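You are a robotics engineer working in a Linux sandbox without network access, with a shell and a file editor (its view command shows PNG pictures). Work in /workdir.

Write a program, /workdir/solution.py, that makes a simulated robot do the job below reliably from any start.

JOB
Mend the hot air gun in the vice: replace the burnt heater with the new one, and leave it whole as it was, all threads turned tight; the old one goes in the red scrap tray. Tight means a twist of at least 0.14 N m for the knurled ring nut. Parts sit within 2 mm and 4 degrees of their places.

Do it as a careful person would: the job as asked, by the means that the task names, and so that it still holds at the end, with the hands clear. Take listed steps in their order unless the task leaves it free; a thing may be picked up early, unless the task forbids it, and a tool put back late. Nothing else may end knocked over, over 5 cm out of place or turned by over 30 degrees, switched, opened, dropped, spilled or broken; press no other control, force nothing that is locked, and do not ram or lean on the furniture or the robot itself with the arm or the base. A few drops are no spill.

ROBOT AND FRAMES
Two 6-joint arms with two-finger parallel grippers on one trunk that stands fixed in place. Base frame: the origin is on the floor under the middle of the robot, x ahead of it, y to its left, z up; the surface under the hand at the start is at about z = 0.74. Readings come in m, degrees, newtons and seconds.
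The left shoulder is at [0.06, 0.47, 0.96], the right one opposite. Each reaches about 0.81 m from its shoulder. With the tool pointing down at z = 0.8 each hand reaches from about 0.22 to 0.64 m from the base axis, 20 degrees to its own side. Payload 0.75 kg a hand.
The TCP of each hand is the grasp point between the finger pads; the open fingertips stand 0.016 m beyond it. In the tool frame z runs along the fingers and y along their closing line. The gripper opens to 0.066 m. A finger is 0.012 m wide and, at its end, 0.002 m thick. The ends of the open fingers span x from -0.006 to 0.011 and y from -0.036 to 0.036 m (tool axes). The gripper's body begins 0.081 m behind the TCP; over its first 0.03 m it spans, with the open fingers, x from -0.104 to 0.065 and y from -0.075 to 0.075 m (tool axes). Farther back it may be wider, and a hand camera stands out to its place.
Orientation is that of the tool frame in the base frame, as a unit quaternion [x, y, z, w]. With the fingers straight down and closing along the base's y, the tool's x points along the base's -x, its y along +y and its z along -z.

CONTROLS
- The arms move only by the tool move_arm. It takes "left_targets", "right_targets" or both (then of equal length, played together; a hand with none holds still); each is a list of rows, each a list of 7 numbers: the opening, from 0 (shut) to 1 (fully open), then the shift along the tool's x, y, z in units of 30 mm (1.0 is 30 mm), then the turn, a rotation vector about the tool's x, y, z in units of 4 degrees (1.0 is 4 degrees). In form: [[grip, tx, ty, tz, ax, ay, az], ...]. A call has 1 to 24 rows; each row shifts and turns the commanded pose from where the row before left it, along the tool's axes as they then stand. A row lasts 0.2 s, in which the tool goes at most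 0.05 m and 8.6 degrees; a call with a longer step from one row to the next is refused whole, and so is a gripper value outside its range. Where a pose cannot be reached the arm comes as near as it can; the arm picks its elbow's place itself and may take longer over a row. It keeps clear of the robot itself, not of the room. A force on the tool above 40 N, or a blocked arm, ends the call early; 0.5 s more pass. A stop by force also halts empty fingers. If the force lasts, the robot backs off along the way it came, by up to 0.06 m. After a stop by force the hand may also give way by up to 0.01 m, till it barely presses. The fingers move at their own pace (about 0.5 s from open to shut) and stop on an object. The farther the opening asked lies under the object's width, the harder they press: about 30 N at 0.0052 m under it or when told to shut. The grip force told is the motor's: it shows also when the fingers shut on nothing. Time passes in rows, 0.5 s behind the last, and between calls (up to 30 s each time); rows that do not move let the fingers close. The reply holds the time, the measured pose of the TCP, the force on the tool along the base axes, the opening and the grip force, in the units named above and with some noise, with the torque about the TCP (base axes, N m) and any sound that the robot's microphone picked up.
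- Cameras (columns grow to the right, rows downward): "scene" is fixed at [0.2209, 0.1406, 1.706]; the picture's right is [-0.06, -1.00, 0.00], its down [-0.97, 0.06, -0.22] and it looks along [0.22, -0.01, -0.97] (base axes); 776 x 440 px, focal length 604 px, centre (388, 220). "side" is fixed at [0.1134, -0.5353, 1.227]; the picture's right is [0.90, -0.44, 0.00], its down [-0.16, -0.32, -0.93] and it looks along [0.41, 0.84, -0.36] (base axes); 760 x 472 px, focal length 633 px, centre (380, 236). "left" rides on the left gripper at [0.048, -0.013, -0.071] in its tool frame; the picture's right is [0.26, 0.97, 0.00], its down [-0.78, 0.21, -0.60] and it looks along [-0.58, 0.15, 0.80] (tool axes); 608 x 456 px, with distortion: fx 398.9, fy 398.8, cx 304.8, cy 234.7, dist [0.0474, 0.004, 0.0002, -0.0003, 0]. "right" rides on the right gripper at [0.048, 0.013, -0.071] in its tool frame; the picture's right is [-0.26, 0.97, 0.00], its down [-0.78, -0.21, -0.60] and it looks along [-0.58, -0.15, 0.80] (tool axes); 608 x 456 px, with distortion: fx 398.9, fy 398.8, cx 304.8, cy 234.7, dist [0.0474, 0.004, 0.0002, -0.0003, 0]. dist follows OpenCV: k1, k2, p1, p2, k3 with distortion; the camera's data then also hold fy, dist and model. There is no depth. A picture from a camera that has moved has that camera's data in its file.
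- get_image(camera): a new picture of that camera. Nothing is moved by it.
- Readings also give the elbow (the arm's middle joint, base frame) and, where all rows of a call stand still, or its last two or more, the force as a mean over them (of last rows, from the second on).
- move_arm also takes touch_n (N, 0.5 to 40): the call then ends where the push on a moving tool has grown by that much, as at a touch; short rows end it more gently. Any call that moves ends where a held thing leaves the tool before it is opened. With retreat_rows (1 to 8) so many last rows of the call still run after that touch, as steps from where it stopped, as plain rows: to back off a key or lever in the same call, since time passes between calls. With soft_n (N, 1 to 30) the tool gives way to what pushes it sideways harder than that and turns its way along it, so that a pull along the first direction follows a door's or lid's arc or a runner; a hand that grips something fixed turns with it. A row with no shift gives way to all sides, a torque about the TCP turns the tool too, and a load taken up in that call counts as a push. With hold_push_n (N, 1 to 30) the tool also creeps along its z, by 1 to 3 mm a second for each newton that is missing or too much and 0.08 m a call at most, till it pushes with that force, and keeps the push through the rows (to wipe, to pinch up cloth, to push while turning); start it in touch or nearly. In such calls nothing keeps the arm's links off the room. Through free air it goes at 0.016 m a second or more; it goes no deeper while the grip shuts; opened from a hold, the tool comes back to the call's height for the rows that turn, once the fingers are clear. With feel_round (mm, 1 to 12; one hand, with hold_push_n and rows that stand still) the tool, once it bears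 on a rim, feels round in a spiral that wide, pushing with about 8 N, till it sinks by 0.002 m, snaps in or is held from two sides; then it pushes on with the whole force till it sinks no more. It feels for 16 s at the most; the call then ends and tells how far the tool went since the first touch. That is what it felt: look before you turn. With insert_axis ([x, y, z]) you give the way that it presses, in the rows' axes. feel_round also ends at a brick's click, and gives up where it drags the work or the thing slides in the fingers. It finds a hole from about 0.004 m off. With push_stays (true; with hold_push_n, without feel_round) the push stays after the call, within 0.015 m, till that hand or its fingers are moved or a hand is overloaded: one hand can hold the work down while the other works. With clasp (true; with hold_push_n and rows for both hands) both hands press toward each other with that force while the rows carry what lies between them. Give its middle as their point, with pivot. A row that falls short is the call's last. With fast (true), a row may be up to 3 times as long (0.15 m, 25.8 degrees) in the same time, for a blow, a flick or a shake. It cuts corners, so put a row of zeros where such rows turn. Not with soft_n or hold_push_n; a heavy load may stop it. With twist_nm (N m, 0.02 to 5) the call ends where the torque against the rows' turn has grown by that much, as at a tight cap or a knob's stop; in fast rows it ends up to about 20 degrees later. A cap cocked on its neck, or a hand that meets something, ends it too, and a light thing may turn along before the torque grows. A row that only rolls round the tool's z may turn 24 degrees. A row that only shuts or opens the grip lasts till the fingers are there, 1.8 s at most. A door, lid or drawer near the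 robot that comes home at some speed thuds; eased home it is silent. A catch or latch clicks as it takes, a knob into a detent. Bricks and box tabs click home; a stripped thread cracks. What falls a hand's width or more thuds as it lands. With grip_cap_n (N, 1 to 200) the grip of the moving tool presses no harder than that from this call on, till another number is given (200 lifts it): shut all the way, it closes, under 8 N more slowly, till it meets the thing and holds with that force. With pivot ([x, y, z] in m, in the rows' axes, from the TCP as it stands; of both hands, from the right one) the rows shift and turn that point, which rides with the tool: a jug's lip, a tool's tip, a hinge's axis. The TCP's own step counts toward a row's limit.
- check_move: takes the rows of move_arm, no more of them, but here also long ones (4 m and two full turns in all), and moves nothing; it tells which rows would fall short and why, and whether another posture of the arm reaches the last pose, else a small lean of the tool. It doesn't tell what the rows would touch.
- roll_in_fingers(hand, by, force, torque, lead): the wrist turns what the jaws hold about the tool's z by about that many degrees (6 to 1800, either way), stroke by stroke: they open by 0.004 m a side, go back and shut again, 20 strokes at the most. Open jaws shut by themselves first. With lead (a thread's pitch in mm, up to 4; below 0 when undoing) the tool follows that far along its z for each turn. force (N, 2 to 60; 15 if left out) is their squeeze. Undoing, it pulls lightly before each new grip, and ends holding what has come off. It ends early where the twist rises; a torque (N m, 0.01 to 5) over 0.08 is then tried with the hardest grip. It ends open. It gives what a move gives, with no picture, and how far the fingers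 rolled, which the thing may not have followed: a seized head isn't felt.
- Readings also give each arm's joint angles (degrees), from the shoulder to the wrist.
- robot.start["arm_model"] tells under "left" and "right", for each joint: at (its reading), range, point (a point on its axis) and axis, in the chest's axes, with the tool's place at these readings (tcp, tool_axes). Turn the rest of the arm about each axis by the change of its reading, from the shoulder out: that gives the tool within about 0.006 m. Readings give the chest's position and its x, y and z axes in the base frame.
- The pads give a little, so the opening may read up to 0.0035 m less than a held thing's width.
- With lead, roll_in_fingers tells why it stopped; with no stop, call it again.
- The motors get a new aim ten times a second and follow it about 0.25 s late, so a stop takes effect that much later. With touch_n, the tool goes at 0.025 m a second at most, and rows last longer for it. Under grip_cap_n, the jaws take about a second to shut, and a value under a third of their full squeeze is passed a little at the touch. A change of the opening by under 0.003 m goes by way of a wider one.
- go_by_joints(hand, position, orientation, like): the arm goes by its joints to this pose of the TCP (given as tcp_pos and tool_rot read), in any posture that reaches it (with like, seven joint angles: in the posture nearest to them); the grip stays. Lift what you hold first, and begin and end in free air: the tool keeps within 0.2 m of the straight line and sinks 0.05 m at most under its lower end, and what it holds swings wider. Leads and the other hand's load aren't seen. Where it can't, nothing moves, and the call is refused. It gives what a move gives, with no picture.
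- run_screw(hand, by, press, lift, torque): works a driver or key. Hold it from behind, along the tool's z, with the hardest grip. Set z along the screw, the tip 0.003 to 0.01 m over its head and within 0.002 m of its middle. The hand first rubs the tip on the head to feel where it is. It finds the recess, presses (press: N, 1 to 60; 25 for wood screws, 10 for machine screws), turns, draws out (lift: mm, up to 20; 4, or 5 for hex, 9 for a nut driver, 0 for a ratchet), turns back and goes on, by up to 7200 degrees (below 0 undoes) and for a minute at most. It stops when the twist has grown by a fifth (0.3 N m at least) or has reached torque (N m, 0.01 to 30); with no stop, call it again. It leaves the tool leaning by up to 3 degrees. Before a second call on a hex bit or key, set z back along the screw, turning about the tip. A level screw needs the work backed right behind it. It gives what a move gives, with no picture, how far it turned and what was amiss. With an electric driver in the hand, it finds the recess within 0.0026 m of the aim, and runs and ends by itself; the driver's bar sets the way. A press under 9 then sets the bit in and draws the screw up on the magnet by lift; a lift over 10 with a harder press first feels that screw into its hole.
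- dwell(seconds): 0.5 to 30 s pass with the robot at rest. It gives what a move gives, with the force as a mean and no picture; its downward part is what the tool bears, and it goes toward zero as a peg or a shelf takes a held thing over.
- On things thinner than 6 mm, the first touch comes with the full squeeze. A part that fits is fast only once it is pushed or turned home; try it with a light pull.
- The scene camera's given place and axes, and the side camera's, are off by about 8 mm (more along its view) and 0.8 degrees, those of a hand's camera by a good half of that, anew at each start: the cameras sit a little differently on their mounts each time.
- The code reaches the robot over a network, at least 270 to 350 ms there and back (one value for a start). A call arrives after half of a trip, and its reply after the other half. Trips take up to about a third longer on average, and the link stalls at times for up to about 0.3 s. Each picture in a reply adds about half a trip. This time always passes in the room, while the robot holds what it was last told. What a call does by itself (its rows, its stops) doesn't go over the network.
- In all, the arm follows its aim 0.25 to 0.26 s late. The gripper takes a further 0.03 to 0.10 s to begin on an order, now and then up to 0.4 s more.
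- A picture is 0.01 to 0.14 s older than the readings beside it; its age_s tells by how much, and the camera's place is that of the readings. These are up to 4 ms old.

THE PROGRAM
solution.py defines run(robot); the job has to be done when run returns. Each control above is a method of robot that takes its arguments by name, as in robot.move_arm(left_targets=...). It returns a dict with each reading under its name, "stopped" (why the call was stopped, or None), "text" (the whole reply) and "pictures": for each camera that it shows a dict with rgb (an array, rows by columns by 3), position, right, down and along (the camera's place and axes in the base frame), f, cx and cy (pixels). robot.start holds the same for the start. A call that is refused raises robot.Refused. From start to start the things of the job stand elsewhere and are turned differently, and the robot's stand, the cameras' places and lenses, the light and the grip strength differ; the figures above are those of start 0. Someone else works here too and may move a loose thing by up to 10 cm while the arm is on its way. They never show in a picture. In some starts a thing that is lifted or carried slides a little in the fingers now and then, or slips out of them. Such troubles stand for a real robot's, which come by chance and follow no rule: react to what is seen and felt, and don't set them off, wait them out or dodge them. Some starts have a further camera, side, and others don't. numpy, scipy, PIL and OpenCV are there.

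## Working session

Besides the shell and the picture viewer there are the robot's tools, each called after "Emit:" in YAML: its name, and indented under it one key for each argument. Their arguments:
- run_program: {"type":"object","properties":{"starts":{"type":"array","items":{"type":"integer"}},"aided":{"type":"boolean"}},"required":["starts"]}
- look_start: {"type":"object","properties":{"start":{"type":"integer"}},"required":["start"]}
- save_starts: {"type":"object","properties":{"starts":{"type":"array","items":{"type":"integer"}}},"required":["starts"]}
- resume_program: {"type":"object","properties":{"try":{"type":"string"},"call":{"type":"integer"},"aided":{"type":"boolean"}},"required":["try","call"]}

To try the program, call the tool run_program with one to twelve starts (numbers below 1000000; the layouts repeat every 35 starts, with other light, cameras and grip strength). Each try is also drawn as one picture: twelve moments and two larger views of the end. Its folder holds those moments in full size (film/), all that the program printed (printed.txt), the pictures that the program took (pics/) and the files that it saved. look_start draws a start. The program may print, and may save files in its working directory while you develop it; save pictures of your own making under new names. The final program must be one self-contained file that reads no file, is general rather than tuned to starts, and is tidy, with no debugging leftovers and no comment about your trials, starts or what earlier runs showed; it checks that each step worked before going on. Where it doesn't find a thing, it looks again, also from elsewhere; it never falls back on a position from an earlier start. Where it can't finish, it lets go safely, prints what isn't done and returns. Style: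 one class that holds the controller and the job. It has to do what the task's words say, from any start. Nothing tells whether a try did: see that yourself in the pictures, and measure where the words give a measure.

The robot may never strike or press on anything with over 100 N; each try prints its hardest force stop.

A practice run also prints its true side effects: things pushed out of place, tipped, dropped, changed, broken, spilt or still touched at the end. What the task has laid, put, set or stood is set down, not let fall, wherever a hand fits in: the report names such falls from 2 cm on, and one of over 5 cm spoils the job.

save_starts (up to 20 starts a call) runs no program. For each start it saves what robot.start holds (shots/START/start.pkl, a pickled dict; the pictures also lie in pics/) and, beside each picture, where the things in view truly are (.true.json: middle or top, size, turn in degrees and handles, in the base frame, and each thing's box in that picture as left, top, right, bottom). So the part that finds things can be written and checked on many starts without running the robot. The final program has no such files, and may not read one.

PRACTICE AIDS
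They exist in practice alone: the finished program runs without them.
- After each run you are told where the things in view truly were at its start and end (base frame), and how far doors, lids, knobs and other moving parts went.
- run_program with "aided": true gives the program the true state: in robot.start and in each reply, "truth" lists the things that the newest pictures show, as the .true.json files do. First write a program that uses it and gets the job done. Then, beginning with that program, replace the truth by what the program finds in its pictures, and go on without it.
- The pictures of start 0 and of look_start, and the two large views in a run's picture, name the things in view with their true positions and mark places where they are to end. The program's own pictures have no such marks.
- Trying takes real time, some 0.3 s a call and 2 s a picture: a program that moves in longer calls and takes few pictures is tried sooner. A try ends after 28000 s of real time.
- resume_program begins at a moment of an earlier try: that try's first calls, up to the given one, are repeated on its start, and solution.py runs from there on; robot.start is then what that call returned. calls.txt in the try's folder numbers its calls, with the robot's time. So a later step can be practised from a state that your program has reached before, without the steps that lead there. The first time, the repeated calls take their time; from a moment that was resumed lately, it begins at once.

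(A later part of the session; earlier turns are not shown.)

View /workdir/pics/z.png

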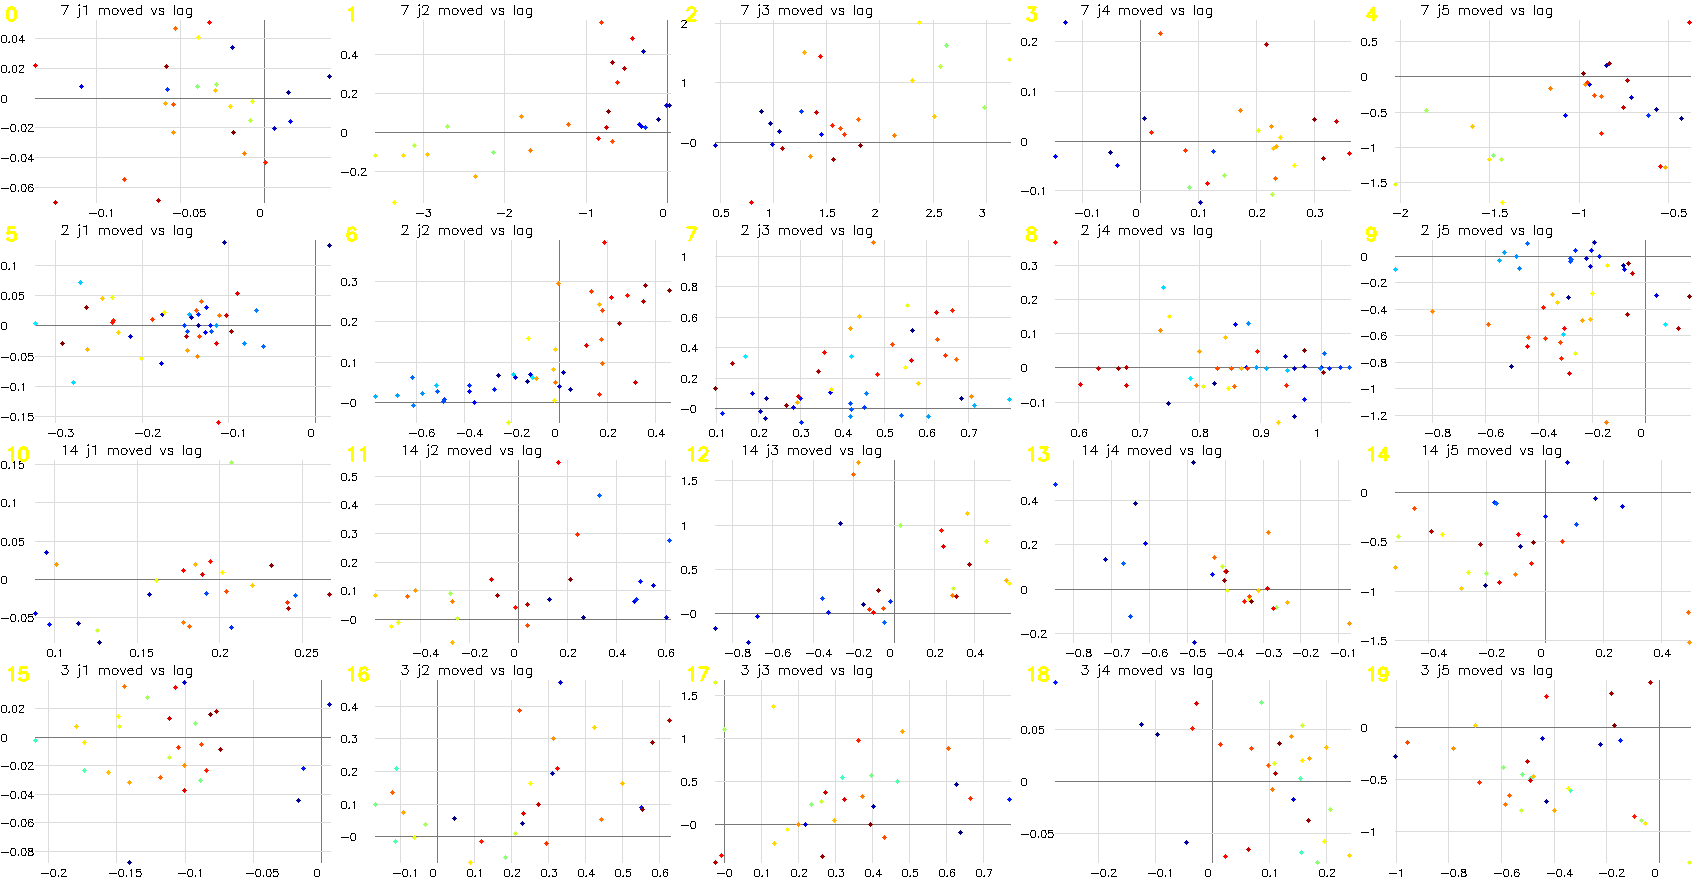

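```bash
cd /workdir; wc -l src/*.py; cat src/10_math.py src/20_mesh.py src/30_models.py
```

```text
  112 src/10_math.py
   49 src/20_mesh.py
   81 src/30_models.py
  135 src/40_vision.py
   45 src/50_class.py
  123 src/60_estimate.py
   76 src/61_see.py
  131 src/70_move.py
   63 src/71_plan.py
   60 src/80_find.py
  106 src/81_nut.py
  138 src/82_carry.py
   82 src/83_fit.py
   41 src/84_main.py
 1242 total
"""Replaces the heater of a hot air gun that stands in a vice, with the left hand and its camera."""
import re
from types import SimpleNamespace as Record

import cv2
import numpy as np
from scipy.spatial.transform import Rotation

MM, DEG = 1e-3, np.pi / 180
TABLE = 0.74
UP = np.array([0.0, 0.0, 1.0])


# ---------------------------------------------------------------- poses

def pose(position=(0, 0, 0), rotation=None):
    T = np.eye(4)
    T[:3, 3] = position
    if rotation is not None:
        T[:3, :3] = rotation
    return T


def spin(vector):
    return cv2.Rodrigues(np.asarray(vector, float))[0]


def unspin(R):
    return Rotation.from_matrix(R).as_rotvec()


def turn(axis, degrees):
    return spin(np.eye(3)["xyz".index(axis)] * degrees * DEG)


def step(v):
    """Pose from a shift and a rotation vector."""
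    return pose(v[:3], spin(v[3:6]))


def unstep(T):
    return np.r_[T[:3, 3], unspin(T[:3, :3])]


def inv(T):
    return pose(-T[:3, :3].T @ T[:3, 3], T[:3, :3].T)


def apply(T, points):
    return np.asarray(points) @ T[:3, :3].T + T[:3, 3]


def unit(v):
    return v / np.maximum(np.linalg.norm(v, axis=-1, keepdims=True), 1e-12)


def moved(T, shift):
    return pose(T[:3, 3] + shift, T[:3, :3])


def wrap(degrees, period=360):
    return (degrees + period / 2) % period - period / 2


def bearing(v):
    return np.arctan2(v[1], v[0]) / DEG


def aligning(a, b):
    """The least rotation that takes direction a to direction b."""
    axis = np.cross(a, b)
    return spin(unit(axis) * np.arctan2(np.linalg.norm(axis), a @ b))


def facing(heading, tilt=0):
    """Tool axes with the fingers down, then swung by tilt toward the heading; the camera trails."""
    return turn("z", heading) @ turn("y", -tilt) @ np.diag([-1.0, 1.0, -1.0])


# ---------------------------------------------------------------- arm geometry

def make_arm(start, side):
    model, used = start["arm_model"][side], [0, 1, 3, 4, 5, 6]
    chest = pose(start["chest position"], np.array(start["chest axes"]).T)
    tool = pose(model["tcp"], Rotation.from_matrix(np.array(model["tool_axes"]).T).as_matrix())
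    return Record(side=side, used=used, zero=np.radians(model["at"])[used], limits=np.radians(model["range"])[used],
                  axes=unit(np.array(model["axis"])[used] @ chest[:3, :3].T),
                  points=apply(chest, np.array(model["point"])[used]), tool=chest @ tool)


def forward(arm, q):
    """The tool's pose at joint angles q, and its rates for each joint."""
    T, axes, points = np.eye(4), [], []
    for axis, point, angle in zip(arm.axes, arm.points, q - arm.zero):
        axes.append(T[:3, :3] @ axis)
        points.append(apply(T, point))
        R = spin(axis * angle)
        T = T @ pose(point - R @ point, R)
    T = T @ arm.tool
    return T, np.c_[np.cross(axes, T[:3, 3] - np.array(points)), axes].T


def backward(arm, target, q):
    """Joint angles near q that reach the target, or None."""
    for _ in range(25):
        T, rates = forward(arm, q)
        error = np.r_[target[:3, 3] - T[:3, 3], unspin(target[:3, :3] @ T[:3, :3].T)]
        if abs(error).max() < 1e-5:
            return q
        change = np.linalg.solve(rates.T @ rates + 1e-6 * np.eye(6), rates.T @ error)
        q = q + change / max(1, abs(change[:5]).max() / 0.4)
    return None
# ---------------------------------------------------------------- shapes

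def loft(rings, marks=(), hide=(), solid=True):
    """Mesh through convex rings (mm). Rings in marks always show, those in hide never."""
    rings = np.asarray(rings, float) / 1000
    m, k = rings.shape[:2]
    nxt = np.roll(rings, -1, 1)
    side = unit(np.cross(nxt[1:] - rings[:-1], rings[1:] - nxt[:-1]))
    cap = unit(np.cross(rings[0], nxt[0]).sum(0))
    normals = np.concatenate([np.tile(-cap, (1, k, 1)), side, np.tile(cap, (1, k, 1))])
    n1 = np.concatenate([normals[:-1], np.roll(side, 1, 1)]).reshape(-1, 3)
    n2 = np.concatenate([normals[1:], side]).reshape(-1, 3)
    ring = np.repeat(np.r_[np.arange(m), np.full(m - 1, -1)], k)
    convex = np.r_[(np.cross(normals[:-1], normals[1:]) * (nxt - rings)).sum(-1).ravel() < 1e-9,
                   np.ones((m - 1) * k, bool)]
    sharp = ((n1 * n2).sum(1) < 0.5) & convex | np.isin(ring, marks)
    keep = ~np.isin(ring, hide)
    blocks = []
    for i in range(m - 1 if solid else 0):
        lo, hi = rings[i, 0] @ cap, rings[i + 1, 0] @ cap
        if hi - lo > 1e-3:
            n = side[i, ::max(1, k // 20)]
            d = (n * rings[i, ::max(1, k // 20)]).sum(1)
            blocks.append(np.r_[np.c_[n, d - 4e-4], [[*cap, hi], [*-cap, -lo]]])
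    return Record(a=np.concatenate([rings, rings[:-1]]).reshape(-1, 3)[keep],
                  b=np.concatenate([nxt, rings[1:]]).reshape(-1, 3)[keep],
                  n1=n1[keep], n2=n2[keep], sharp=sharp[keep], blocks=blocks)


def lathe(profile, at=(0, 0, 0), rotation=np.eye(3), sides=40, **options):
    """Turned part from (radius, height) pairs in mm."""
    t = np.arange(sides) * 2 * np.pi / sides
    rings = [np.c_[r * np.cos(t), r * np.sin(t), np.full(sides, z)] for r, z in profile]
    return loft(np.array(rings) @ rotation.T + at, **options)


def slab(x, y, z, radius, **options):
    """Block over the given ranges in mm, its upright edges rounded."""
    outline = []
    for i, (cx, cy) in enumerate([(x[1] - radius, y[1] - radius), (x[0] + radius, y[1] - radius),
                                  (x[0] + radius, y[0] + radius), (x[1] - radius, y[0] + radius)]):
        t = (i + np.linspace(0, 1, 5 if radius > 0.5 else 2)) * np.pi / 2
        outline += list(np.c_[cx + radius * np.cos(t), cy + radius * np.sin(t)])
    return loft([np.c_[outline, np.full(len(outline), h)] for h in z], **options)


def join(*meshes):
    fields = {key: np.concatenate([getattr(m, key) for m in meshes]) for key in ("a", "b", "n1", "n2", "sharp")}
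    return Record(blocks=[block for m in meshes for block in m.blocks], **fields)
def vice_shape():
    across = turn("x", 90)
    screws = [lathe([(4.2, 11.39), (4.2, 11.4), (1.8, 12.1)], (x, y, 0), sides=16, marks=(1, 2), hide=(0,), solid=False)
              for x in (-26, 26) for y in (-50, 50)]
    jaws = [slab((-22, 22), y, (9.6, 55.4), 3, hide=(0,)) for y in ((18.7, 36.5), (-36.5, -18.7))]
    return join(slab((-38, 38), (-62, 62), (0, 9.6), 8), *screws, *jaws,
                lathe([(10.8, 60.3), (10.8, 67.9)], (0, 0, 36), across, sides=24),
                lathe([(3.8, 36.5), (3.8, 60.3)], (0, 0, 36), across, sides=24, hide=(0, 1)),
                lathe([(15.2, 18), (16.8, 93), (18.1, 96), (18.1, 96.8), (13.8, 96.81), (13.8, 105.5)],
                      hide=(0, 1, 4, 5)),
                lathe([(13.8, 105.5), (13.8, 111), (11.65, 111.01)], hide=(0,), marks=(2,), solid=False),
                slab((-7.5, 7.5), (-8.5, 8.5), (105.9, 106), 3, hide=(0,)),
                slab((-3.2, 3.2), (-6.2, 6.2), (105.9, 106), 0.05, hide=(0,)))


def heater_shape():
    studs = [lathe([(1.28, 66.59), (1.28, 66.6)], (4 * np.sin(a), 4 * np.cos(a), 0), sides=10, hide=(0,), solid=False)
             for a in np.arange(6) * np.pi / 3]
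    wires = [lathe([(8.6, z), (8.6, z + 1.4)], marks=(0, 1), solid=False, hide=(-1,)) for z in (24.1, 39.1, 54.1)]
    return join(slab((-2.6, 2.6), (-5.6, 5.6), (0, 8.3), 0.05, hide=(1,)), *studs, *wires,
                lathe([(9, 8.3), (9, 16.9), (8.55, 16.91), (8.55, 62.7), (7.55, 62.71), (7.55, 65.6), (6.5, 66.5)],
                      marks=(1, 5, 6), hide=(2, 4)))


def stand_shape():
    return join(slab((-85, 85), (-25, 25), (0, 5.7), 6),
                *[slab((x - 13, x + 13), (-15, 15), (5.7, 16.6), 3, marks=(0,)) for x in (0, 60)],
                slab((56.8, 63.2), (-6.2, 6.2), (16.5, 16.6), 0.05, hide=(0,)),
                lathe([(8, 5.7), (8, 25)], (-60, 0, 0), sides=24))


def tray_shape():
    walls = [slab(x, y, (0, 28), 0.05, hide=(-1, 0, 1)) for x, y in (
        ((-50, -47), (-60, 60)), ((47, 50), (-60, 60)), ((-45, 45), (-65, -62)), ((-45, 45), (62, 65)))]
    return join(slab((-50, 50), (-65, 65), (0, 28), 8, solid=False), slab((-50, 50), (-65, 65), (0, 4), 8, hide=(0, 1)), *walls)


def finger_shape(side, sections):
    """A finger from (z, x from, x to, y at each of these on the inner face, y outside) sections."""
    rings = np.array([[(x1, side * y1, z), (x1, side * out, z), (x0, side * out, z), (x0, side * y0, z)]
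                      for z, x0, x1, y0, y1, out in sections], float)
    mesh = loft(rings if side > 0 else rings[:, ::-1], hide=(0,))
    mesh.sharp[:] = False
    return mesh


SHAPES = {
    "vice": vice_shape(), "stand": stand_shape(), "tray": tray_shape(), "old": heater_shape(), "new": heater_shape(),
    "nut": lathe([(17.9, 0), (17.9, 14.3), (11.55, 14.31)], marks=(2,)),
    "tube": lathe([(13.5, 2), (13.5, 3.5), (11.1, 3.51), (11.1, 63.6), (4.7, 75.6), (4.7, 86), (3.8, 86.01)],
                  marks=(6,), hide=(2, 4)),
    **{name: finger_shape(side, [(-14, -11.3, 15.1, 2.8, 0, 14.6), (16, -1, 9, 0, 0, 1.8)])
       for name, side in (("finger a", -1), ("finger b", 1))}}
FINGER_SHADOWS = {
    name: finger_shape(side, [(-62, -30, 40, 5, 5, 38), (-28, -18.5, 20, 2.3, 2.3, 23), (17.5, -2.5, 10.5, -1.2, -1.2, 3.3)])
    for name, side in (("finger a", -1), ("finger b", 1))}


def grid(xs, ys, z):
    return [(x, y, z) for x in xs for y in ys]


# Points on and around a thing (mm), and a test of the two colours seen there.
COLOURS = {
    "vice": (grid((-31, 31), (-40, -20, 0, 20, 40), 10), grid((-50, 50), (-40, -20, 0, 20, 40), 0),
             lambda on, around: 0.25 < on.sum() / around.sum() < 0.85),
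    "stand": (grid((-40, -25, 25, 40), (-15, 0, 15), 6), grid((-60, -30, 0, 30, 60), (-35, 35), 0),
              lambda on, around: on.sum() > 1.1 * around.sum()),
    "tray": (grid((-25, 0, 25), (-40, 0, 40), 4), grid((-65, 65), (-40, 0, 40), 0),
             lambda on, around: on[0] / on[1] > 1.4 * around[0] / around[1]),
    "tube": ([(0, 0, 5), (0, 0, 8)], [(0, 0, z) for z in range(30, 70, 5)], lambda nut, tube: nut.sum() < tube.sum())}

# Balls (x, y, z, radius in mm) that cover each thing, and boxes that cover the gripper above its fingers.
BALLS = {name: np.array(balls) * MM for name, balls in {
    "vice": [(0, 0, 60, 20), (0, 0, 80, 20), (0, 0, 97, 19), (0, -28, 35, 30), (0, 28, 35, 30), (0, -62, 36, 14)],
    "tray": [(*point, 12) for point in grid((-46, 46), range(-60, 61, 20), 17) + grid((-23, 0, 23), (-61, 61), 17)],
    "stand": [(0, 0, 3, 22), (60, 0, 3, 22), (-60, 0, 15, 13)],
    "tube": [(0, 0, z, 13) for z in range(8, 66, 14)] + [(0, 0, 80, 7)],
    "nut": [(x, y, 7, 11) for x, y, _ in grid((-7, 7), (-7, 7), 0)],
    **dict.fromkeys(("old", "new"), [(0, 0, z, 10) for z in range(8, 60, 10)])}.items()}
GRIPPER = np.array([((-104, -75, -200), (65, 75, -81)), ((32, -30, -90), (64, 4, -55))]) * MM
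```

```bash
cd /workdir; cat src/40_vision.py src/50_class.py src/60_estimate.py
```

```text
# ---------------------------------------------------------------- pictures

def make_view(picture, camera=None):
    rgb = picture["rgb"].astype(np.float32)
    smooth = cv2.GaussianBlur(rgb, (0, 0), 0.9)
    grey = smooth.mean(2)
    gain = 100 / np.percentile(grey, 80)
    red, green, blue = np.moveaxis(smooth, 2, 0)
    tones = (gain * np.dstack([grey, 1.2 * (red - blue), 1.8 * (green - (red + blue) / 2)])).astype(np.float32)
    tones[..., 1:] = cv2.GaussianBlur(tones[..., 1:], (0, 0), 0.7)
    axes = np.c_[picture["right"], picture["down"], picture["along"]]
    return Record(camera=camera, rgb=smooth, tones=tones, maps=edge_maps(tones), size=np.array(grey.shape[::-1]),
                  told=pose(picture["position"], Rotation.from_matrix(axes).as_matrix()),
                  f=np.array([picture["f"], picture.get("fy", picture["f"])]),
                  c=np.array([picture["cx"], picture["cy"]]), k=np.array(picture.get("dist", [0, 0]))[:2])


def project(view, points):
    """Pixels of points given in the camera's frame."""
    xy = points[..., :2] / np.maximum(points[..., 2:], 1e-3)
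    r2 = np.minimum((xy ** 2).sum(-1, keepdims=True), 4)
    return xy * (1 + view.k[0] * r2 + view.k[1] * r2 ** 2) * view.f + view.c


def rays(view, pixels):
    bent = (np.asarray(pixels, float) - view.c) / view.f
    xy = bent
    for _ in range(4):
        r2 = (xy ** 2).sum(-1, keepdims=True)
        xy = bent / (1 + view.k[0] * r2 + view.k[1] * r2 ** 2)
    return np.concatenate([xy, np.ones_like(xy[..., :1])], -1)


def hidden(points, scene):
    """Which points (camera frame) lie behind a block of the (mesh, pose) pairs."""
    out = np.zeros(len(points), bool)
    reach = 1 - 8e-4 / np.linalg.norm(points, axis=1)
    for mesh, T in scene:
        eye = inv(T)[:3, 3]
        lines = points @ T[:3, :3]
        for block in mesh.blocks:
            rate = lines @ block[:, :3].T
            t = (block[:, 3] - block[:, :3] @ eye) / np.where(abs(rate) < 1e-12, 1e-12, rate)
            enter = np.where(rate < 0, t, 0).max(1)
            leave = np.where(rate >= 0, t, np.inf).min(1)
            out |= (enter < leave) & (enter < reach)
    return out


def edge_points(view, mesh, T, scene, spacing=4.0):
    """Visible edge points of a mesh at T (camera frame), with their edges' directions."""
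    to_eye = inv(T)[:3, 3] - mesh.a
    front1, front2 = (mesh.n1 * to_eye).sum(1) > 0, (mesh.n2 * to_eye).sum(1) > 0
    outline = front1 != front2
    a, b = apply(T, mesh.a), apply(T, mesh.b)
    index = np.flatnonzero((outline | front1 & mesh.sharp) & (a[:, 2] > 0.01) & (b[:, 2] > 0.01))
    length = np.minimum(np.linalg.norm(project(view, a[index]) - project(view, b[index]), axis=1), 900)
    ends = np.cumsum(length)
    marks = np.arange(spacing / 2, ends[-1] if len(ends) else 0, spacing)
    j = np.searchsorted(ends, marks)
    edge, share = index[j], (1 - (ends[j] - marks) / length[j])[:, None]
    points = a[edge] + share * (b[edge] - a[edge])
    pixels = project(view, points)
    ok = ((pixels > 4) & (pixels < view.size - 5)).all(1)
    ok[ok] = ~hidden(points[ok], scene)
    edge, share = edge[ok], share[ok]
    return Record(at=mesh.a[edge] + share * (mesh.b[edge] - mesh.a[edge]), edge=edge, share=share,
                  along=unit(mesh.b[edge] - mesh.a[edge]), outline=outline[edge])


def edge_normals(view, marks, T):
    points = apply(T, marks.at)
    pixels = project(view, points)
    tangent = unit(project(view, points + 1e-4 * marks.along @ T[:3, :3].T) - pixels)
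    return pixels, tangent[:, ::-1] * [1, -1]


def edge_offers(view, pixels, normals, reach, count=4):
    """The strongest steps in tone along each normal: their offsets and how clear they are."""
    offsets = np.arange(-reach - 2, reach + 3)
    profile = 0
    for side in (-1.3, 0, 1.3):
        grid = (pixels + side * normals[:, ::-1] * [1, -1])[:, None] + offsets[:, None] * normals[:, None]
        profile = profile + cv2.remap(view.tones, grid.astype(np.float32), None, cv2.INTER_LINEAR,
                                      borderMode=cv2.BORDER_REPLICATE) / 3
    slope = np.linalg.norm(profile[:, 2:] - profile[:, :-2], axis=2) / 2
    low, mid, high = slope[:, :-2], slope[:, 1:-1], slope[:, 2:]
    where = offsets[2:-2] + 0.5 * (high - low) / np.maximum(2 * mid - low - high, 1e-6)
    level = mid / (0.012 * profile[:, 2:-2, 0] + 0.9)
    clear = np.where((mid > low) & (mid >= high), level ** 3 / (1 + level ** 3) * (1 + 0.15 * np.log1p(level)), 0)
    best = np.argsort(-clear, axis=1)[:, :count]
    return np.take_along_axis(where, best, 1).clip(-99, 99), np.take_along_axis(clear, best, 1)


def choose_edges(where, clear, width):
    """Soft choice among the offers: an offset and a weight for each point."""
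    weight = clear * np.exp(-0.5 * (where / width) ** 2)
    total = weight.sum(1)
    return (weight * where).sum(1) / (total + 1e-9), total / (total + 0.25)


def edge_rates(view, marks, T, normals):
    """Pixels along the normals for each unit of a step of the body in its own frame."""
    points = apply(T, marks.at)
    pixels = project(view, points)
    g = np.stack([((project(view, points + 1e-5 * T[:3, i]) - pixels) * normals).sum(1) / 1e-5 for i in range(3)], 1)
    return np.c_[g, np.cross(marks.at, g)]


def edge_maps(tones):
    """For eight directions, how near each pixel lies to a clear edge that faces that way."""
    gx, gy = (cv2.Sobel(tones, cv2.CV_32F, *order, ksize=3) / 8 for order in ((1, 0), (0, 1)))
    xx, xy, yy = (gx * gx).sum(2), (gx * gy).sum(2), (gy * gy).sum(2)
    level = np.sqrt(xx + yy) / (0.02 * tones[..., 0] + 1.5)
    clear = level ** 3 / (1 + level ** 3)
    facing = np.arctan2(2 * xy, xx - yy)
    maps = []
    for i in range(8):
        m = clear * np.maximum(np.cos(facing - i * np.pi / 4), 0) ** 4
        maps.append(cv2.GaussianBlur(cv2.dilate(m.astype(np.float32), np.ones((3, 3))), (0, 0), 2.0)[::2, ::2])
    maps = np.array(maps)
    return maps - 0.7 * maps.mean(0)


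def best_shifts(maps, pixels, normals, reach, count):
    """The shifts in the picture that lay the points best on edges, with their scores."""
    r = int(reach // 2)
    padded = np.pad(maps, ((0, 0), (r, r), (r, r)))
    bins = np.round(np.arctan2(normals[:, 1], normals[:, 0]) * 8 / np.pi).astype(int) % 8
    score = np.zeros((2 * r + 1, 2 * r + 1), np.float32)
    for (x, y), b in zip(np.round(pixels / 2).astype(int), bins):
        score += padded[b, y:y + 2 * r + 1, x:x + 2 * r + 1]
    ys, xs = np.nonzero(score == cv2.dilate(score, np.ones((7, 7))))
    order = np.argsort(-score[ys, xs])[:count]
    return [(2.0 * np.array([xs[i] - r, ys[i] - r]), score[ys[i], xs[i]] / len(pixels)) for i in order]
# ---------------------------------------------------------------- the job

SLOTS = ["joints", "hand", "left", "scene", "vice", "tray", "stand", "tube", "nut", "old", "new", "finger a", "finger b"]
TITLES = {"vice": "vice", "tray": "scrap tray", "stand": "heater stand", "tube": "heater tube",
          "old": "burnt heater", "new": "new heater"}

WORK_AREA = ((0.22, 0.64), (-0.22, 0.52))
MOUNT = np.array([0.0481, -0.0128, -0.0709])
PAD = np.array([0.002, 0, 0.002])
FRICTION = np.radians([[0.17, 3.9, 0.45, 0.25, 0.45, 0.2], [0.17, 0.5, 0.55, 0.25, 0.25, 0.2]])
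CREEP = 0.8 * MM
CLEAR, SHARP = 0.5, 0.67

# Heights over the table, and sizes, in metres.
HEATER_SEAT, TUBE_SEAT, NUT_SEAT, NUT_FREE, STAND_SEAT = 0.099, 0.108, 0.1025, 0.1072, 0.0086
NUT_HEIGHT, PITCH = 0.0143, 0.0015
GRIP_HEIGHT = {"tube": 0.048, "old": 0.052, "new": 0.052}
WIDTH = {"tube": 0.021, "old": 0.0163, "new": 0.0163}
TIGHT = 0.38


class HeaterSwap:
    """Controller and job. All poses live in one tree with a common covariance that pictures correct."""

    def __init__(self, robot):
        self.robot = robot
        self.state = robot.start
        self.arms = {side: make_arm(robot.start, side) for side in ("left", "right")}
        self.aims = {side: arm.tool for side, arm in self.arms.items()}
        self.opening, self.trim = 1.0, np.zeros(3)
        self.q = self.last_seen_from = self.joints()
        self.held, self.thread = None, "stuck"
        self.surveyed = self.scrapped = self.snapped = False

        tool, eye = self.arms["left"].tool, make_view(robot.start["pictures"]["left"]).told
        self.mount = pose(MOUNT, tool[:3, :3].T @ eye[:3, :3])
        self.bias = eye[:3, 3] - apply(tool, MOUNT)
        self.things, self.offsets = {}, np.zeros(6)
        self.doubt = np.zeros((6 * len(SLOTS),) * 2)
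        self.define("hand", "joints", np.eye(4), 1.5, 0.2)
        self.define("left", "hand", self.mount, (4, 4, 7), 0.5)
        self.define("scene", None, make_view(robot.start["pictures"]["scene"]).told, (6, 6, 12), 0.7)
        # Each joint may be off by degrees, but together they leave the TCP within millimetres over the table.
        rates = forward(self.arms["left"], self.solve(pose((0.45, 0.15, 0.85), facing(-40))))[1][:3] / (7 * MM)
        self.doubt[:6, :6] = np.linalg.inv(np.diag(np.radians([2, 2, 2, 4, 4, 4]) ** -2) + rates.T @ rates)
    # ------------------------------------------------------------ knowing where things are

    @staticmethod
    def slot(name):
        return slice(6 * SLOTS.index(name), 6 * SLOTS.index(name) + 6)

    def define(self, name, parent, T, millimetres, degrees):
        """Sets a thing's pose in its parent's frame and, along its own axes, how unsure that is."""
        self.things[name] = Record(parent=parent, pose=T)
        self.doubt[self.slot(name)] = self.doubt[:, self.slot(name)] = 0
        self.loosen(name, millimetres, degrees)

    def loosen(self, name, millimetres, degrees, frame=np.eye(4)):
        """Adds doubt about a thing's pose, along and about the axes of a frame on it."""
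        R = frame[:3, :3]
        spread = np.block([[R, np.cross(frame[:3, 3], R.T).T], [0 * R, R]])
        spread *= np.r_[np.ones(3) * millimetres * MM, np.ones(3) * degrees * DEG]
        self.doubt[self.slot(name), self.slot(name)] += spread @ spread.T

    def family(self, name):
        """The thing and all that sits on it."""
        return [name] + [member for child, thing in self.things.items() if thing.parent == name and child in BALLS
                         for member in self.family(child)]

    def root(self, name):
        parent = self.things[name].parent
        return name if parent is None else self.root(parent)

    def on_gun(self, name):
        return name in self.things and self.things[name].parent == "vice"

    def where(self, name, change=None):
        """True pose in the base frame, if need be after a change of all estimates."""
        if name is None:
            return np.eye(4)
        if name == "joints":
            return forward(self.arms["left"], self.q + self.offsets + (0 if change is None else change[:6]))[0]
        thing = self.things[name]
        T = thing.pose if change is None else thing.pose @ step(change[self.slot(name)])
        return self.where(thing.parent, change) @ T

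    def accept(self, fit):
        for name, thing in self.things.items():
            thing.pose = thing.pose @ step(fit.change[self.slot(name)])
        self.offsets = self.offsets + fit.change[:6]
        self.doubt = fit.doubt

    def in_view(self, view, name, change=None):
        return inv(self.where(view.camera, change)) @ self.where(name, change)

    def outlines(self, view, names, change=None, spacing=4.0):
        """The edge points that each named thing should show."""
        solid = {name: SHAPES[name] for name in self.things if name in SHAPES and name not in FINGER_SHADOWS}
        if view.camera == "left" and not FINGER_SHADOWS.keys() & names:
            solid.update(FINGER_SHADOWS)
        scene = [(shape, self.in_view(view, name, change)) for name, shape in solid.items()]
        marks = {name: edge_points(view, SHAPES[name], self.in_view(view, name, change), scene, spacing)
                 for name in names}
        return {name: points for name, points in marks.items() if len(points.at) >= 5}

    def fit(self, view, names, farthest=130):
        """The change of all poses that best lays the named things on the picture's edges, with its score."""
        marks = self.outlines(view, names, spacing=5.0)
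        if sum(len(points.at) for points in marks.values()) < 15:
            return Record(score=0.0, scores={})
        values, vectors = np.linalg.eigh(self.doubt)
        root = vectors[:, values > 1e-12] * np.sqrt(values[values > 1e-12])
        poses = {name: self.in_view(view, name) for name in names}
        gains = {name: np.array([unstep(inv(T) @ self.in_view(view, name, 1e-3 * column)) for column in root.T]).T / 1e-3
                 for name, T in poses.items()}
        pixels, normals = map(np.concatenate, zip(*(edge_normals(view, marks[name], poses[name]) for name in marks)))
        sway = np.array([np.concatenate([edge_rates(view, marks[name], poses[name], way) @ gains[name]
                                         for name in marks]).mean(0) for way in np.eye(2)])
        spread = sway @ sway.T + 0.5 * np.eye(2)
        reach = np.clip(3.5 * np.sqrt(np.linalg.eigvalsh(spread)[1]), 4, farthest)
        starts = [sway.T @ np.linalg.solve(spread, shift)
                  for shift, _ in best_shifts(view.maps, pixels, normals, reach, 1 + min(int(reach / 8), 4))]
        return max((self.refine(view, names, root, gains, start) for start in starts), key=lambda fit: fit.score)

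    def refine(self, view, names, root, gains, start):
        """Draws the outlines onto nearby edges, ever more narrowly; start counts in standard deviations."""
        u = start
        for i, width in enumerate((5, 4, 3, 2.2, 1.6, 1.2, 1, 1, 1)):
            if i in (0, 3, 7):
                marks = self.outlines(view, names, root @ u)
            normal, pull, weights = np.eye(len(u)), -u, {}
            for name, points in marks.items():
                T = self.in_view(view, name, root @ u)
                pixels, normals = edge_normals(view, points, T)
                offsets, weights[name] = choose_edges(*edge_offers(view, pixels, normals, int(2.5 * width + 1)), width)
                rates = edge_rates(view, points, T, normals) @ gains[name]
                weighted = rates.T * weights[name] / (2 * (1 + width) ** 2)
                normal, pull = normal + weighted @ rates, pull + weighted @ offsets
            u = u + np.linalg.solve(normal, pull)
        every = np.concatenate([np.zeros(8), *weights.values()])
        return Record(change=root @ u, doubt=root @ np.linalg.solve(normal, root.T), strain=u @ u,
                      score=every.mean() - 0.002 * u @ u, count=len(every) - 8,
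                      scores={name: w.sum() / (len(w) + 4) for name, w in weights.items()})

    def candidates(self, view, name, stances, area):
        """Poses on the table at which a thing's outline matches the picture, best first."""
        eye, shape = self.where(view.camera), SHAPES[name]
        tile = 0.12 * (eye[2, 3] - TABLE)
        xs, ys = (np.linspace(low + tile / 2, high - tile / 2, int((high - low) / tile) + 1) for low, high in area)
        found = []
        for spot, stance in ((np.array([x, y, TABLE]), stance) for x in xs for y in ys for stance in stances):
            T = inv(eye) @ moved(stance, spot)
            origin = project(view, T[:3, 3])
            if not ((origin > 0) & (origin < view.size)).all():
                continue
            marks = edge_points(view, shape, T, [(shape, T)], 5.0)
            if len(marks.at) < 15:
                continue
            reach = 0.7 * tile * view.f[0] / T[2, 3]
            for shift, score in best_shifts(view.maps, *edge_normals(view, marks, T), reach, 2):
                ray = eye[:3, :3] @ rays(view, origin + shift)
                position = eye[:3, 3] + ray * (TABLE + stance[2, 3] - eye[2, 3]) / ray[2]
                found.append((score, pose(position, stance[:3, :3])))
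        chosen = []
        for _, T in sorted(found, key=lambda entry: -entry[0]):
            if len(chosen) < 6 and all(np.linalg.norm(T[:3, 3] - other[:3, 3]) > 0.02 for other in chosen):
                chosen.append(T)
        return chosen
```

```bash
cd /workdir; cat src/61_see.py src/70_move.py
```

```text
    def picture(self, camera="left"):
        reply = self.robot.get_image(camera=camera)
        self.listen(reply)
        view = make_view(reply["pictures"][camera], camera)
        if camera == "left":
            self.q = self.joints(T=moved(view.told, -self.bias) @ inv(self.mount))
            way = np.linalg.norm((self.q - self.last_seen_from) * [1, 1, 1, 1, 1, 0.1])
            self.doubt[:6, :6] += np.diag(min(0.025 + 0.3 * way, 0.5) * np.radians([1, 1, 1, 3, 3, 3])) ** 2
            self.last_seen_from = self.q
            for name, side in (("finger a", -1), ("finger b", 1)):
                self.define(name, "hand", pose([0, side * self.gap() / 2, 0]), 0.15, 0.05)
        return view

    def see(self, view, *names):
        """Corrects the poses if the picture shows the named things about where they are expected."""
        fit = self.fit(view, names)
        if fit.score >= CLEAR:
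            self.accept(fit)
        return fit.score >= CLEAR

    def slips(self, view):
        """The poses that best suit the picture, of those that the held thing takes by sliding and swivelling."""
        T, options = self.things[self.held].pose, []
        eye = inv(self.things["left"].pose)
        for slide, swivel in ((slide, swivel) for slide in range(-15, 7, 3) for swivel in range(-15, 16, 3)):
            slipped = pose(PAD, turn("y", swivel)) @ pose(-PAD) @ T @ pose((0, 0, slide * MM))
            shape, seen = SHAPES[self.held], eye @ slipped
            marks = edge_points(view, shape, seen, [(shape, seen)])
            if len(marks.at) > 15:
                options.append((best_shifts(view.maps, *edge_normals(view, marks, seen), 10, 1)[0][1], slipped))
        return [slipped for _, slipped in sorted(options, key=lambda option: -option[0])[:5]]

    def follow(self, view, name):
        """Like see, for a thing with all on it that may have slid in the fingers or been pushed along the table."""
        names, thing, doubt = self.family(name), self.things[name], self.doubt.copy()
        start = thing.pose
        options = [(self.fit(view, names), start, 0.03)]
        if name == self.held:
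            self.loosen(name, (2, 0.2, 2), (0.5, 3, 3), inv(start) @ pose(PAD))
        else:
            self.loosen(name, (10, 10, 0), (0, 0, 8))
        if name != "vice":
            options.append((self.fit(view, names), start, 0))
        if name == self.held and options[0][0].score < SHARP:
            for thing.pose in self.slips(view):
                options.append((self.fit(view, names), thing.pose, -0.01))
        best, chosen, _ = max(options, key=lambda option: option[0].score + option[2])
        thing.pose, self.doubt = chosen if best.score >= CLEAR else start, doubt
        if best.score >= CLEAR:
            self.accept(best)
        return best.score >= CLEAR

    def colour(self, view, name, points, change=None):
        """Median colour at points (mm) of a thing."""
        pixels = project(view, apply(self.in_view(view, name, change), np.array(points) * MM))
        x, y = np.clip(np.round(pixels), 0, view.size - 1).astype(int).T
        return np.median(view.rgb[y, x], 0) + 1

    def search(self, view, name, area=WORK_AREA):
        """Looks all over the table for a thing that stands on it, and sets its pose if it shows."""
        former, doubt, best = self.things.get(name), self.doubt.copy(), None
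        inside, around, suits = COLOURS[name]
        stances = [pose(rotation=turn("z", yaw)) for yaw in range(0, 1 if name == "tube" else 360, 10)]
        for T in self.candidates(view, name, stances, area):
            self.define(name, None, T, (30, 30, 0.3), (0.1, 0.1, 6))
            fit = self.fit(view, self.family(name), farthest=4)
            if fit.score > (best.score if best else 0.5) and suits(*(self.colour(view, name, points, fit.change)
                                                                     for points in (inside, around))):
                best, best.thing = fit, self.things[name]
        self.doubt = doubt
        self.things.pop(name, None)
        if best or former:
            self.things[name] = best.thing if best else former
        if best:
            self.accept(best)
        return best is not None
    # ------------------------------------------------------------ moving

    def reading(self, side="left"):
        return pose(self.state[f"{side}_tcp_pos"], Rotation.from_quat(self.state[f"{side}_tool_rot"]).as_matrix())

    def joints(self, side="left", T=None):
        arm = self.arms[side]
        coarse = np.radians(self.state[f"{side}_joint angles"])[arm.used]
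        fine = backward(arm, self.reading(side) if T is None else T, coarse)
        return coarse if fine is None else fine

    def gap(self):
        return self.state["left_finger_gap"]

    def listen(self, reply):
        """The heater snaps as it goes home and pops as it comes loose."""
        for line in reply["text"].splitlines():
            for sound in re.findall("snap|pop", line) if line.startswith("heard") else ():
                self.snapped = sound == "snap" and self.scrapped

    def solve(self, target, side="left"):
        """Joint angles for a pose with the elbow up and the wrist bent down, or None."""
        arm = self.arms[side]
        outward = bearing(target[:3, 3] - arm.points[0])
        q = backward(arm, target, np.radians([-outward, 25, 80, 0, 70, bearing(target[:3, 1]) - 90 - outward]))
        return None if q is None else np.r_[q[:5], wrap(q[5], 2 * np.pi)]

    def posture(self, T, bend=5):
        """Joint readings at which the hand truly is at T, with elbow and wrist bent at least so much, or None."""
        q, limits = self.solve(T @ inv(self.things["hand"].pose)), self.arms["left"].limits
        if q is None:
            return None
        q = q - self.offsets
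        inside = (q > limits[:, 0] + bend / 8 * DEG) & (q < limits[:, 1] - bend / 8 * DEG)
        return q if inside.all() and min(q[2], q[4]) > bend * DEG else None

    def need_posture(self, T):
        q = self.posture(T)
        if q is None:
            raise RuntimeError("a pose is out of reach")
        return q

    def lead(self, q, way):
        """How far the aim must run ahead of each joint to drag it that way (-1 to 1) against friction."""
        arm = self.arms["left"]
        back, ahead = FRICTION.copy()
        back[1] *= np.linalg.norm((forward(arm, q)[0][:3, 3] - arm.points[0])[:2])
        return way * np.where(way < 0, back, ahead)

    def play(self, path, side="left", **options):
        """Sends aims, one or more rows each. Returns False at a stop on twist; any other stop is an error."""
        rows, opening = [], self.opening if side == "left" else 1.0
        for T in path:
            change = unstep(inv(self.aims[side]) @ T)
            most = 23 if abs(change[:5]).max() < 1e-7 else 8
            n = int(max(np.linalg.norm(change[:3]) / 0.045, np.linalg.norm(change[3:]) / DEG / most)) + 1
            rows += [[opening, *(spin(-change[3:] * i / n) @ change[:3] / n / 0.03), *(change[3:] / n / DEG / 4)]
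                     for i in range(n)]
            self.aims[side] = T
        for i in range(0, len(rows), 24):
            self.state = self.robot.move_arm(**{f"{side}_targets": np.round(rows[i:i + 24], 7).tolist()}, **options)
            self.q = self.joints()
            self.listen(self.state)
            if self.state["stopped"]:
                self.aims[side] = self.reading(side)
                if "twist_nm" in options and not re.search("force|blocked|left the tool", self.state["stopped"]):
                    return False
                raise RuntimeError(self.state["stopped"])
        return True

    def drive(self, last, pace=0.03, side="left"):
        """Moves along a straight line to these joint readings, by pace metres a row and slower at the end."""
        arm, first = self.arms[side], self.q if side == "left" else self.joints(side)
        start, target = forward(arm, first)[0][:3, 3], forward(arm, last)[0]
        shift, line = target[:3, 3] - start, []
        for share in np.linspace(0, 1, 21):
            q = first + share * (last - first)
            straight = backward(arm, pose(start + share * shift, forward(arm, q)[0][:3, :3]), q)
            line.append(q if straight is None else straight)
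        changes = np.diff(line, axis=0)
        lengths = np.maximum(np.linalg.norm(shift) / 20 / pace, abs(changes).max(1) / (7 * DEG)) + 1e-6
        left = np.cumsum(np.r_[0, 0.3, 0.6, np.ones(int(lengths.sum()))])
        marks = np.interp(lengths.sum() - left[left < lengths.sum()][::-1], np.r_[0, np.cumsum(lengths)], np.arange(21))
        path = []
        for mark in marks:
            i = min(int(mark), 19)
            q = line[i] + (mark - i) * changes[i]
            lead = self.lead(q, np.clip(20 * changes[i] / (0.15 * DEG), -1, 1)) if side == "left" else 0
            if not path:
                path.append(forward(arm, first + 0.8 * lead)[0])
            path.append(forward(arm, q + lead)[0])
        self.trim = np.zeros(3)
        self.play(path + path[-1:] * 2 + [target], side)

    def load(self):
        """How far the aim lies below the hand."""
        return forward(self.arms["left"], self.q)[0][2, 3] - self.aims["left"][2, 3]

    def loaded(self, q, depth):
        """An aim so far below the posture q that bears on shoulder and elbow alone, and so leaves the wrist straight."""
        arm, share = self.arms["left"], np.array([0, 1, 0.5 * (depth > 0), 0, 0, 0])
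        return forward(arm, q - share * depth / (forward(arm, q)[1][2] @ share))[0]

    def nudge(self, T, sink=0.0, most=0.008):
        """Lets the hand creep sideways toward T, led too gently for its joints to break loose, and sink a bit."""
        arm, start = self.arms["left"], self.aims["left"]
        q, here = self.need_posture(T), forward(arm, self.q)[0][:3, 3]
        target = forward(arm, q)[0]
        off = (target[:3, 3] - here) * [1, 1, 0]
        self.trim = np.clip(self.trim + 0.2 * np.clip(off, -1.5 * MM, 1.5 * MM), -2 * MM, 2 * MM)
        aim = moved(target, np.clip(2 * off, -CREEP, CREEP) + self.trim)
        aim[2, 3] = here[2] - max(sink, -2 * MM)
        near = backward(arm, aim, q)
        depth = np.clip(self.load() + sink, -0.025, most) - max(sink, -2 * MM)
        change = unstep(inv(start) @ self.loaded(q if near is None else near, depth))
        self.play([start @ step(change * min(k / 5, 1)) for k in range(1, 11)])

    def go(self, T, tolerance=None, pace=0.03):
        """Takes the hand to a true pose; with a tolerance, that closely from side to side."""
        off = unstep(inv(self.where("hand")) @ T)
        if not (tolerance and np.linalg.norm(off * [1, 1, 1, 0.1, 0.1, 0.1]) < 2.5 * MM):
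            self.drive(self.need_posture(T), pace)
        for _ in range(5 if tolerance else 0):
            off = T[:3, 3] - self.where("hand")[:3, 3]
            if np.linalg.norm(off * [1, 1, 0.4]) < tolerance:
                break
            self.nudge(T, -0.7 * off[2])

    def set_gap(self, metres, **options):
        self.opening = min(metres / 0.066, 1.0)
        self.play([self.aims["left"]], **options)
```

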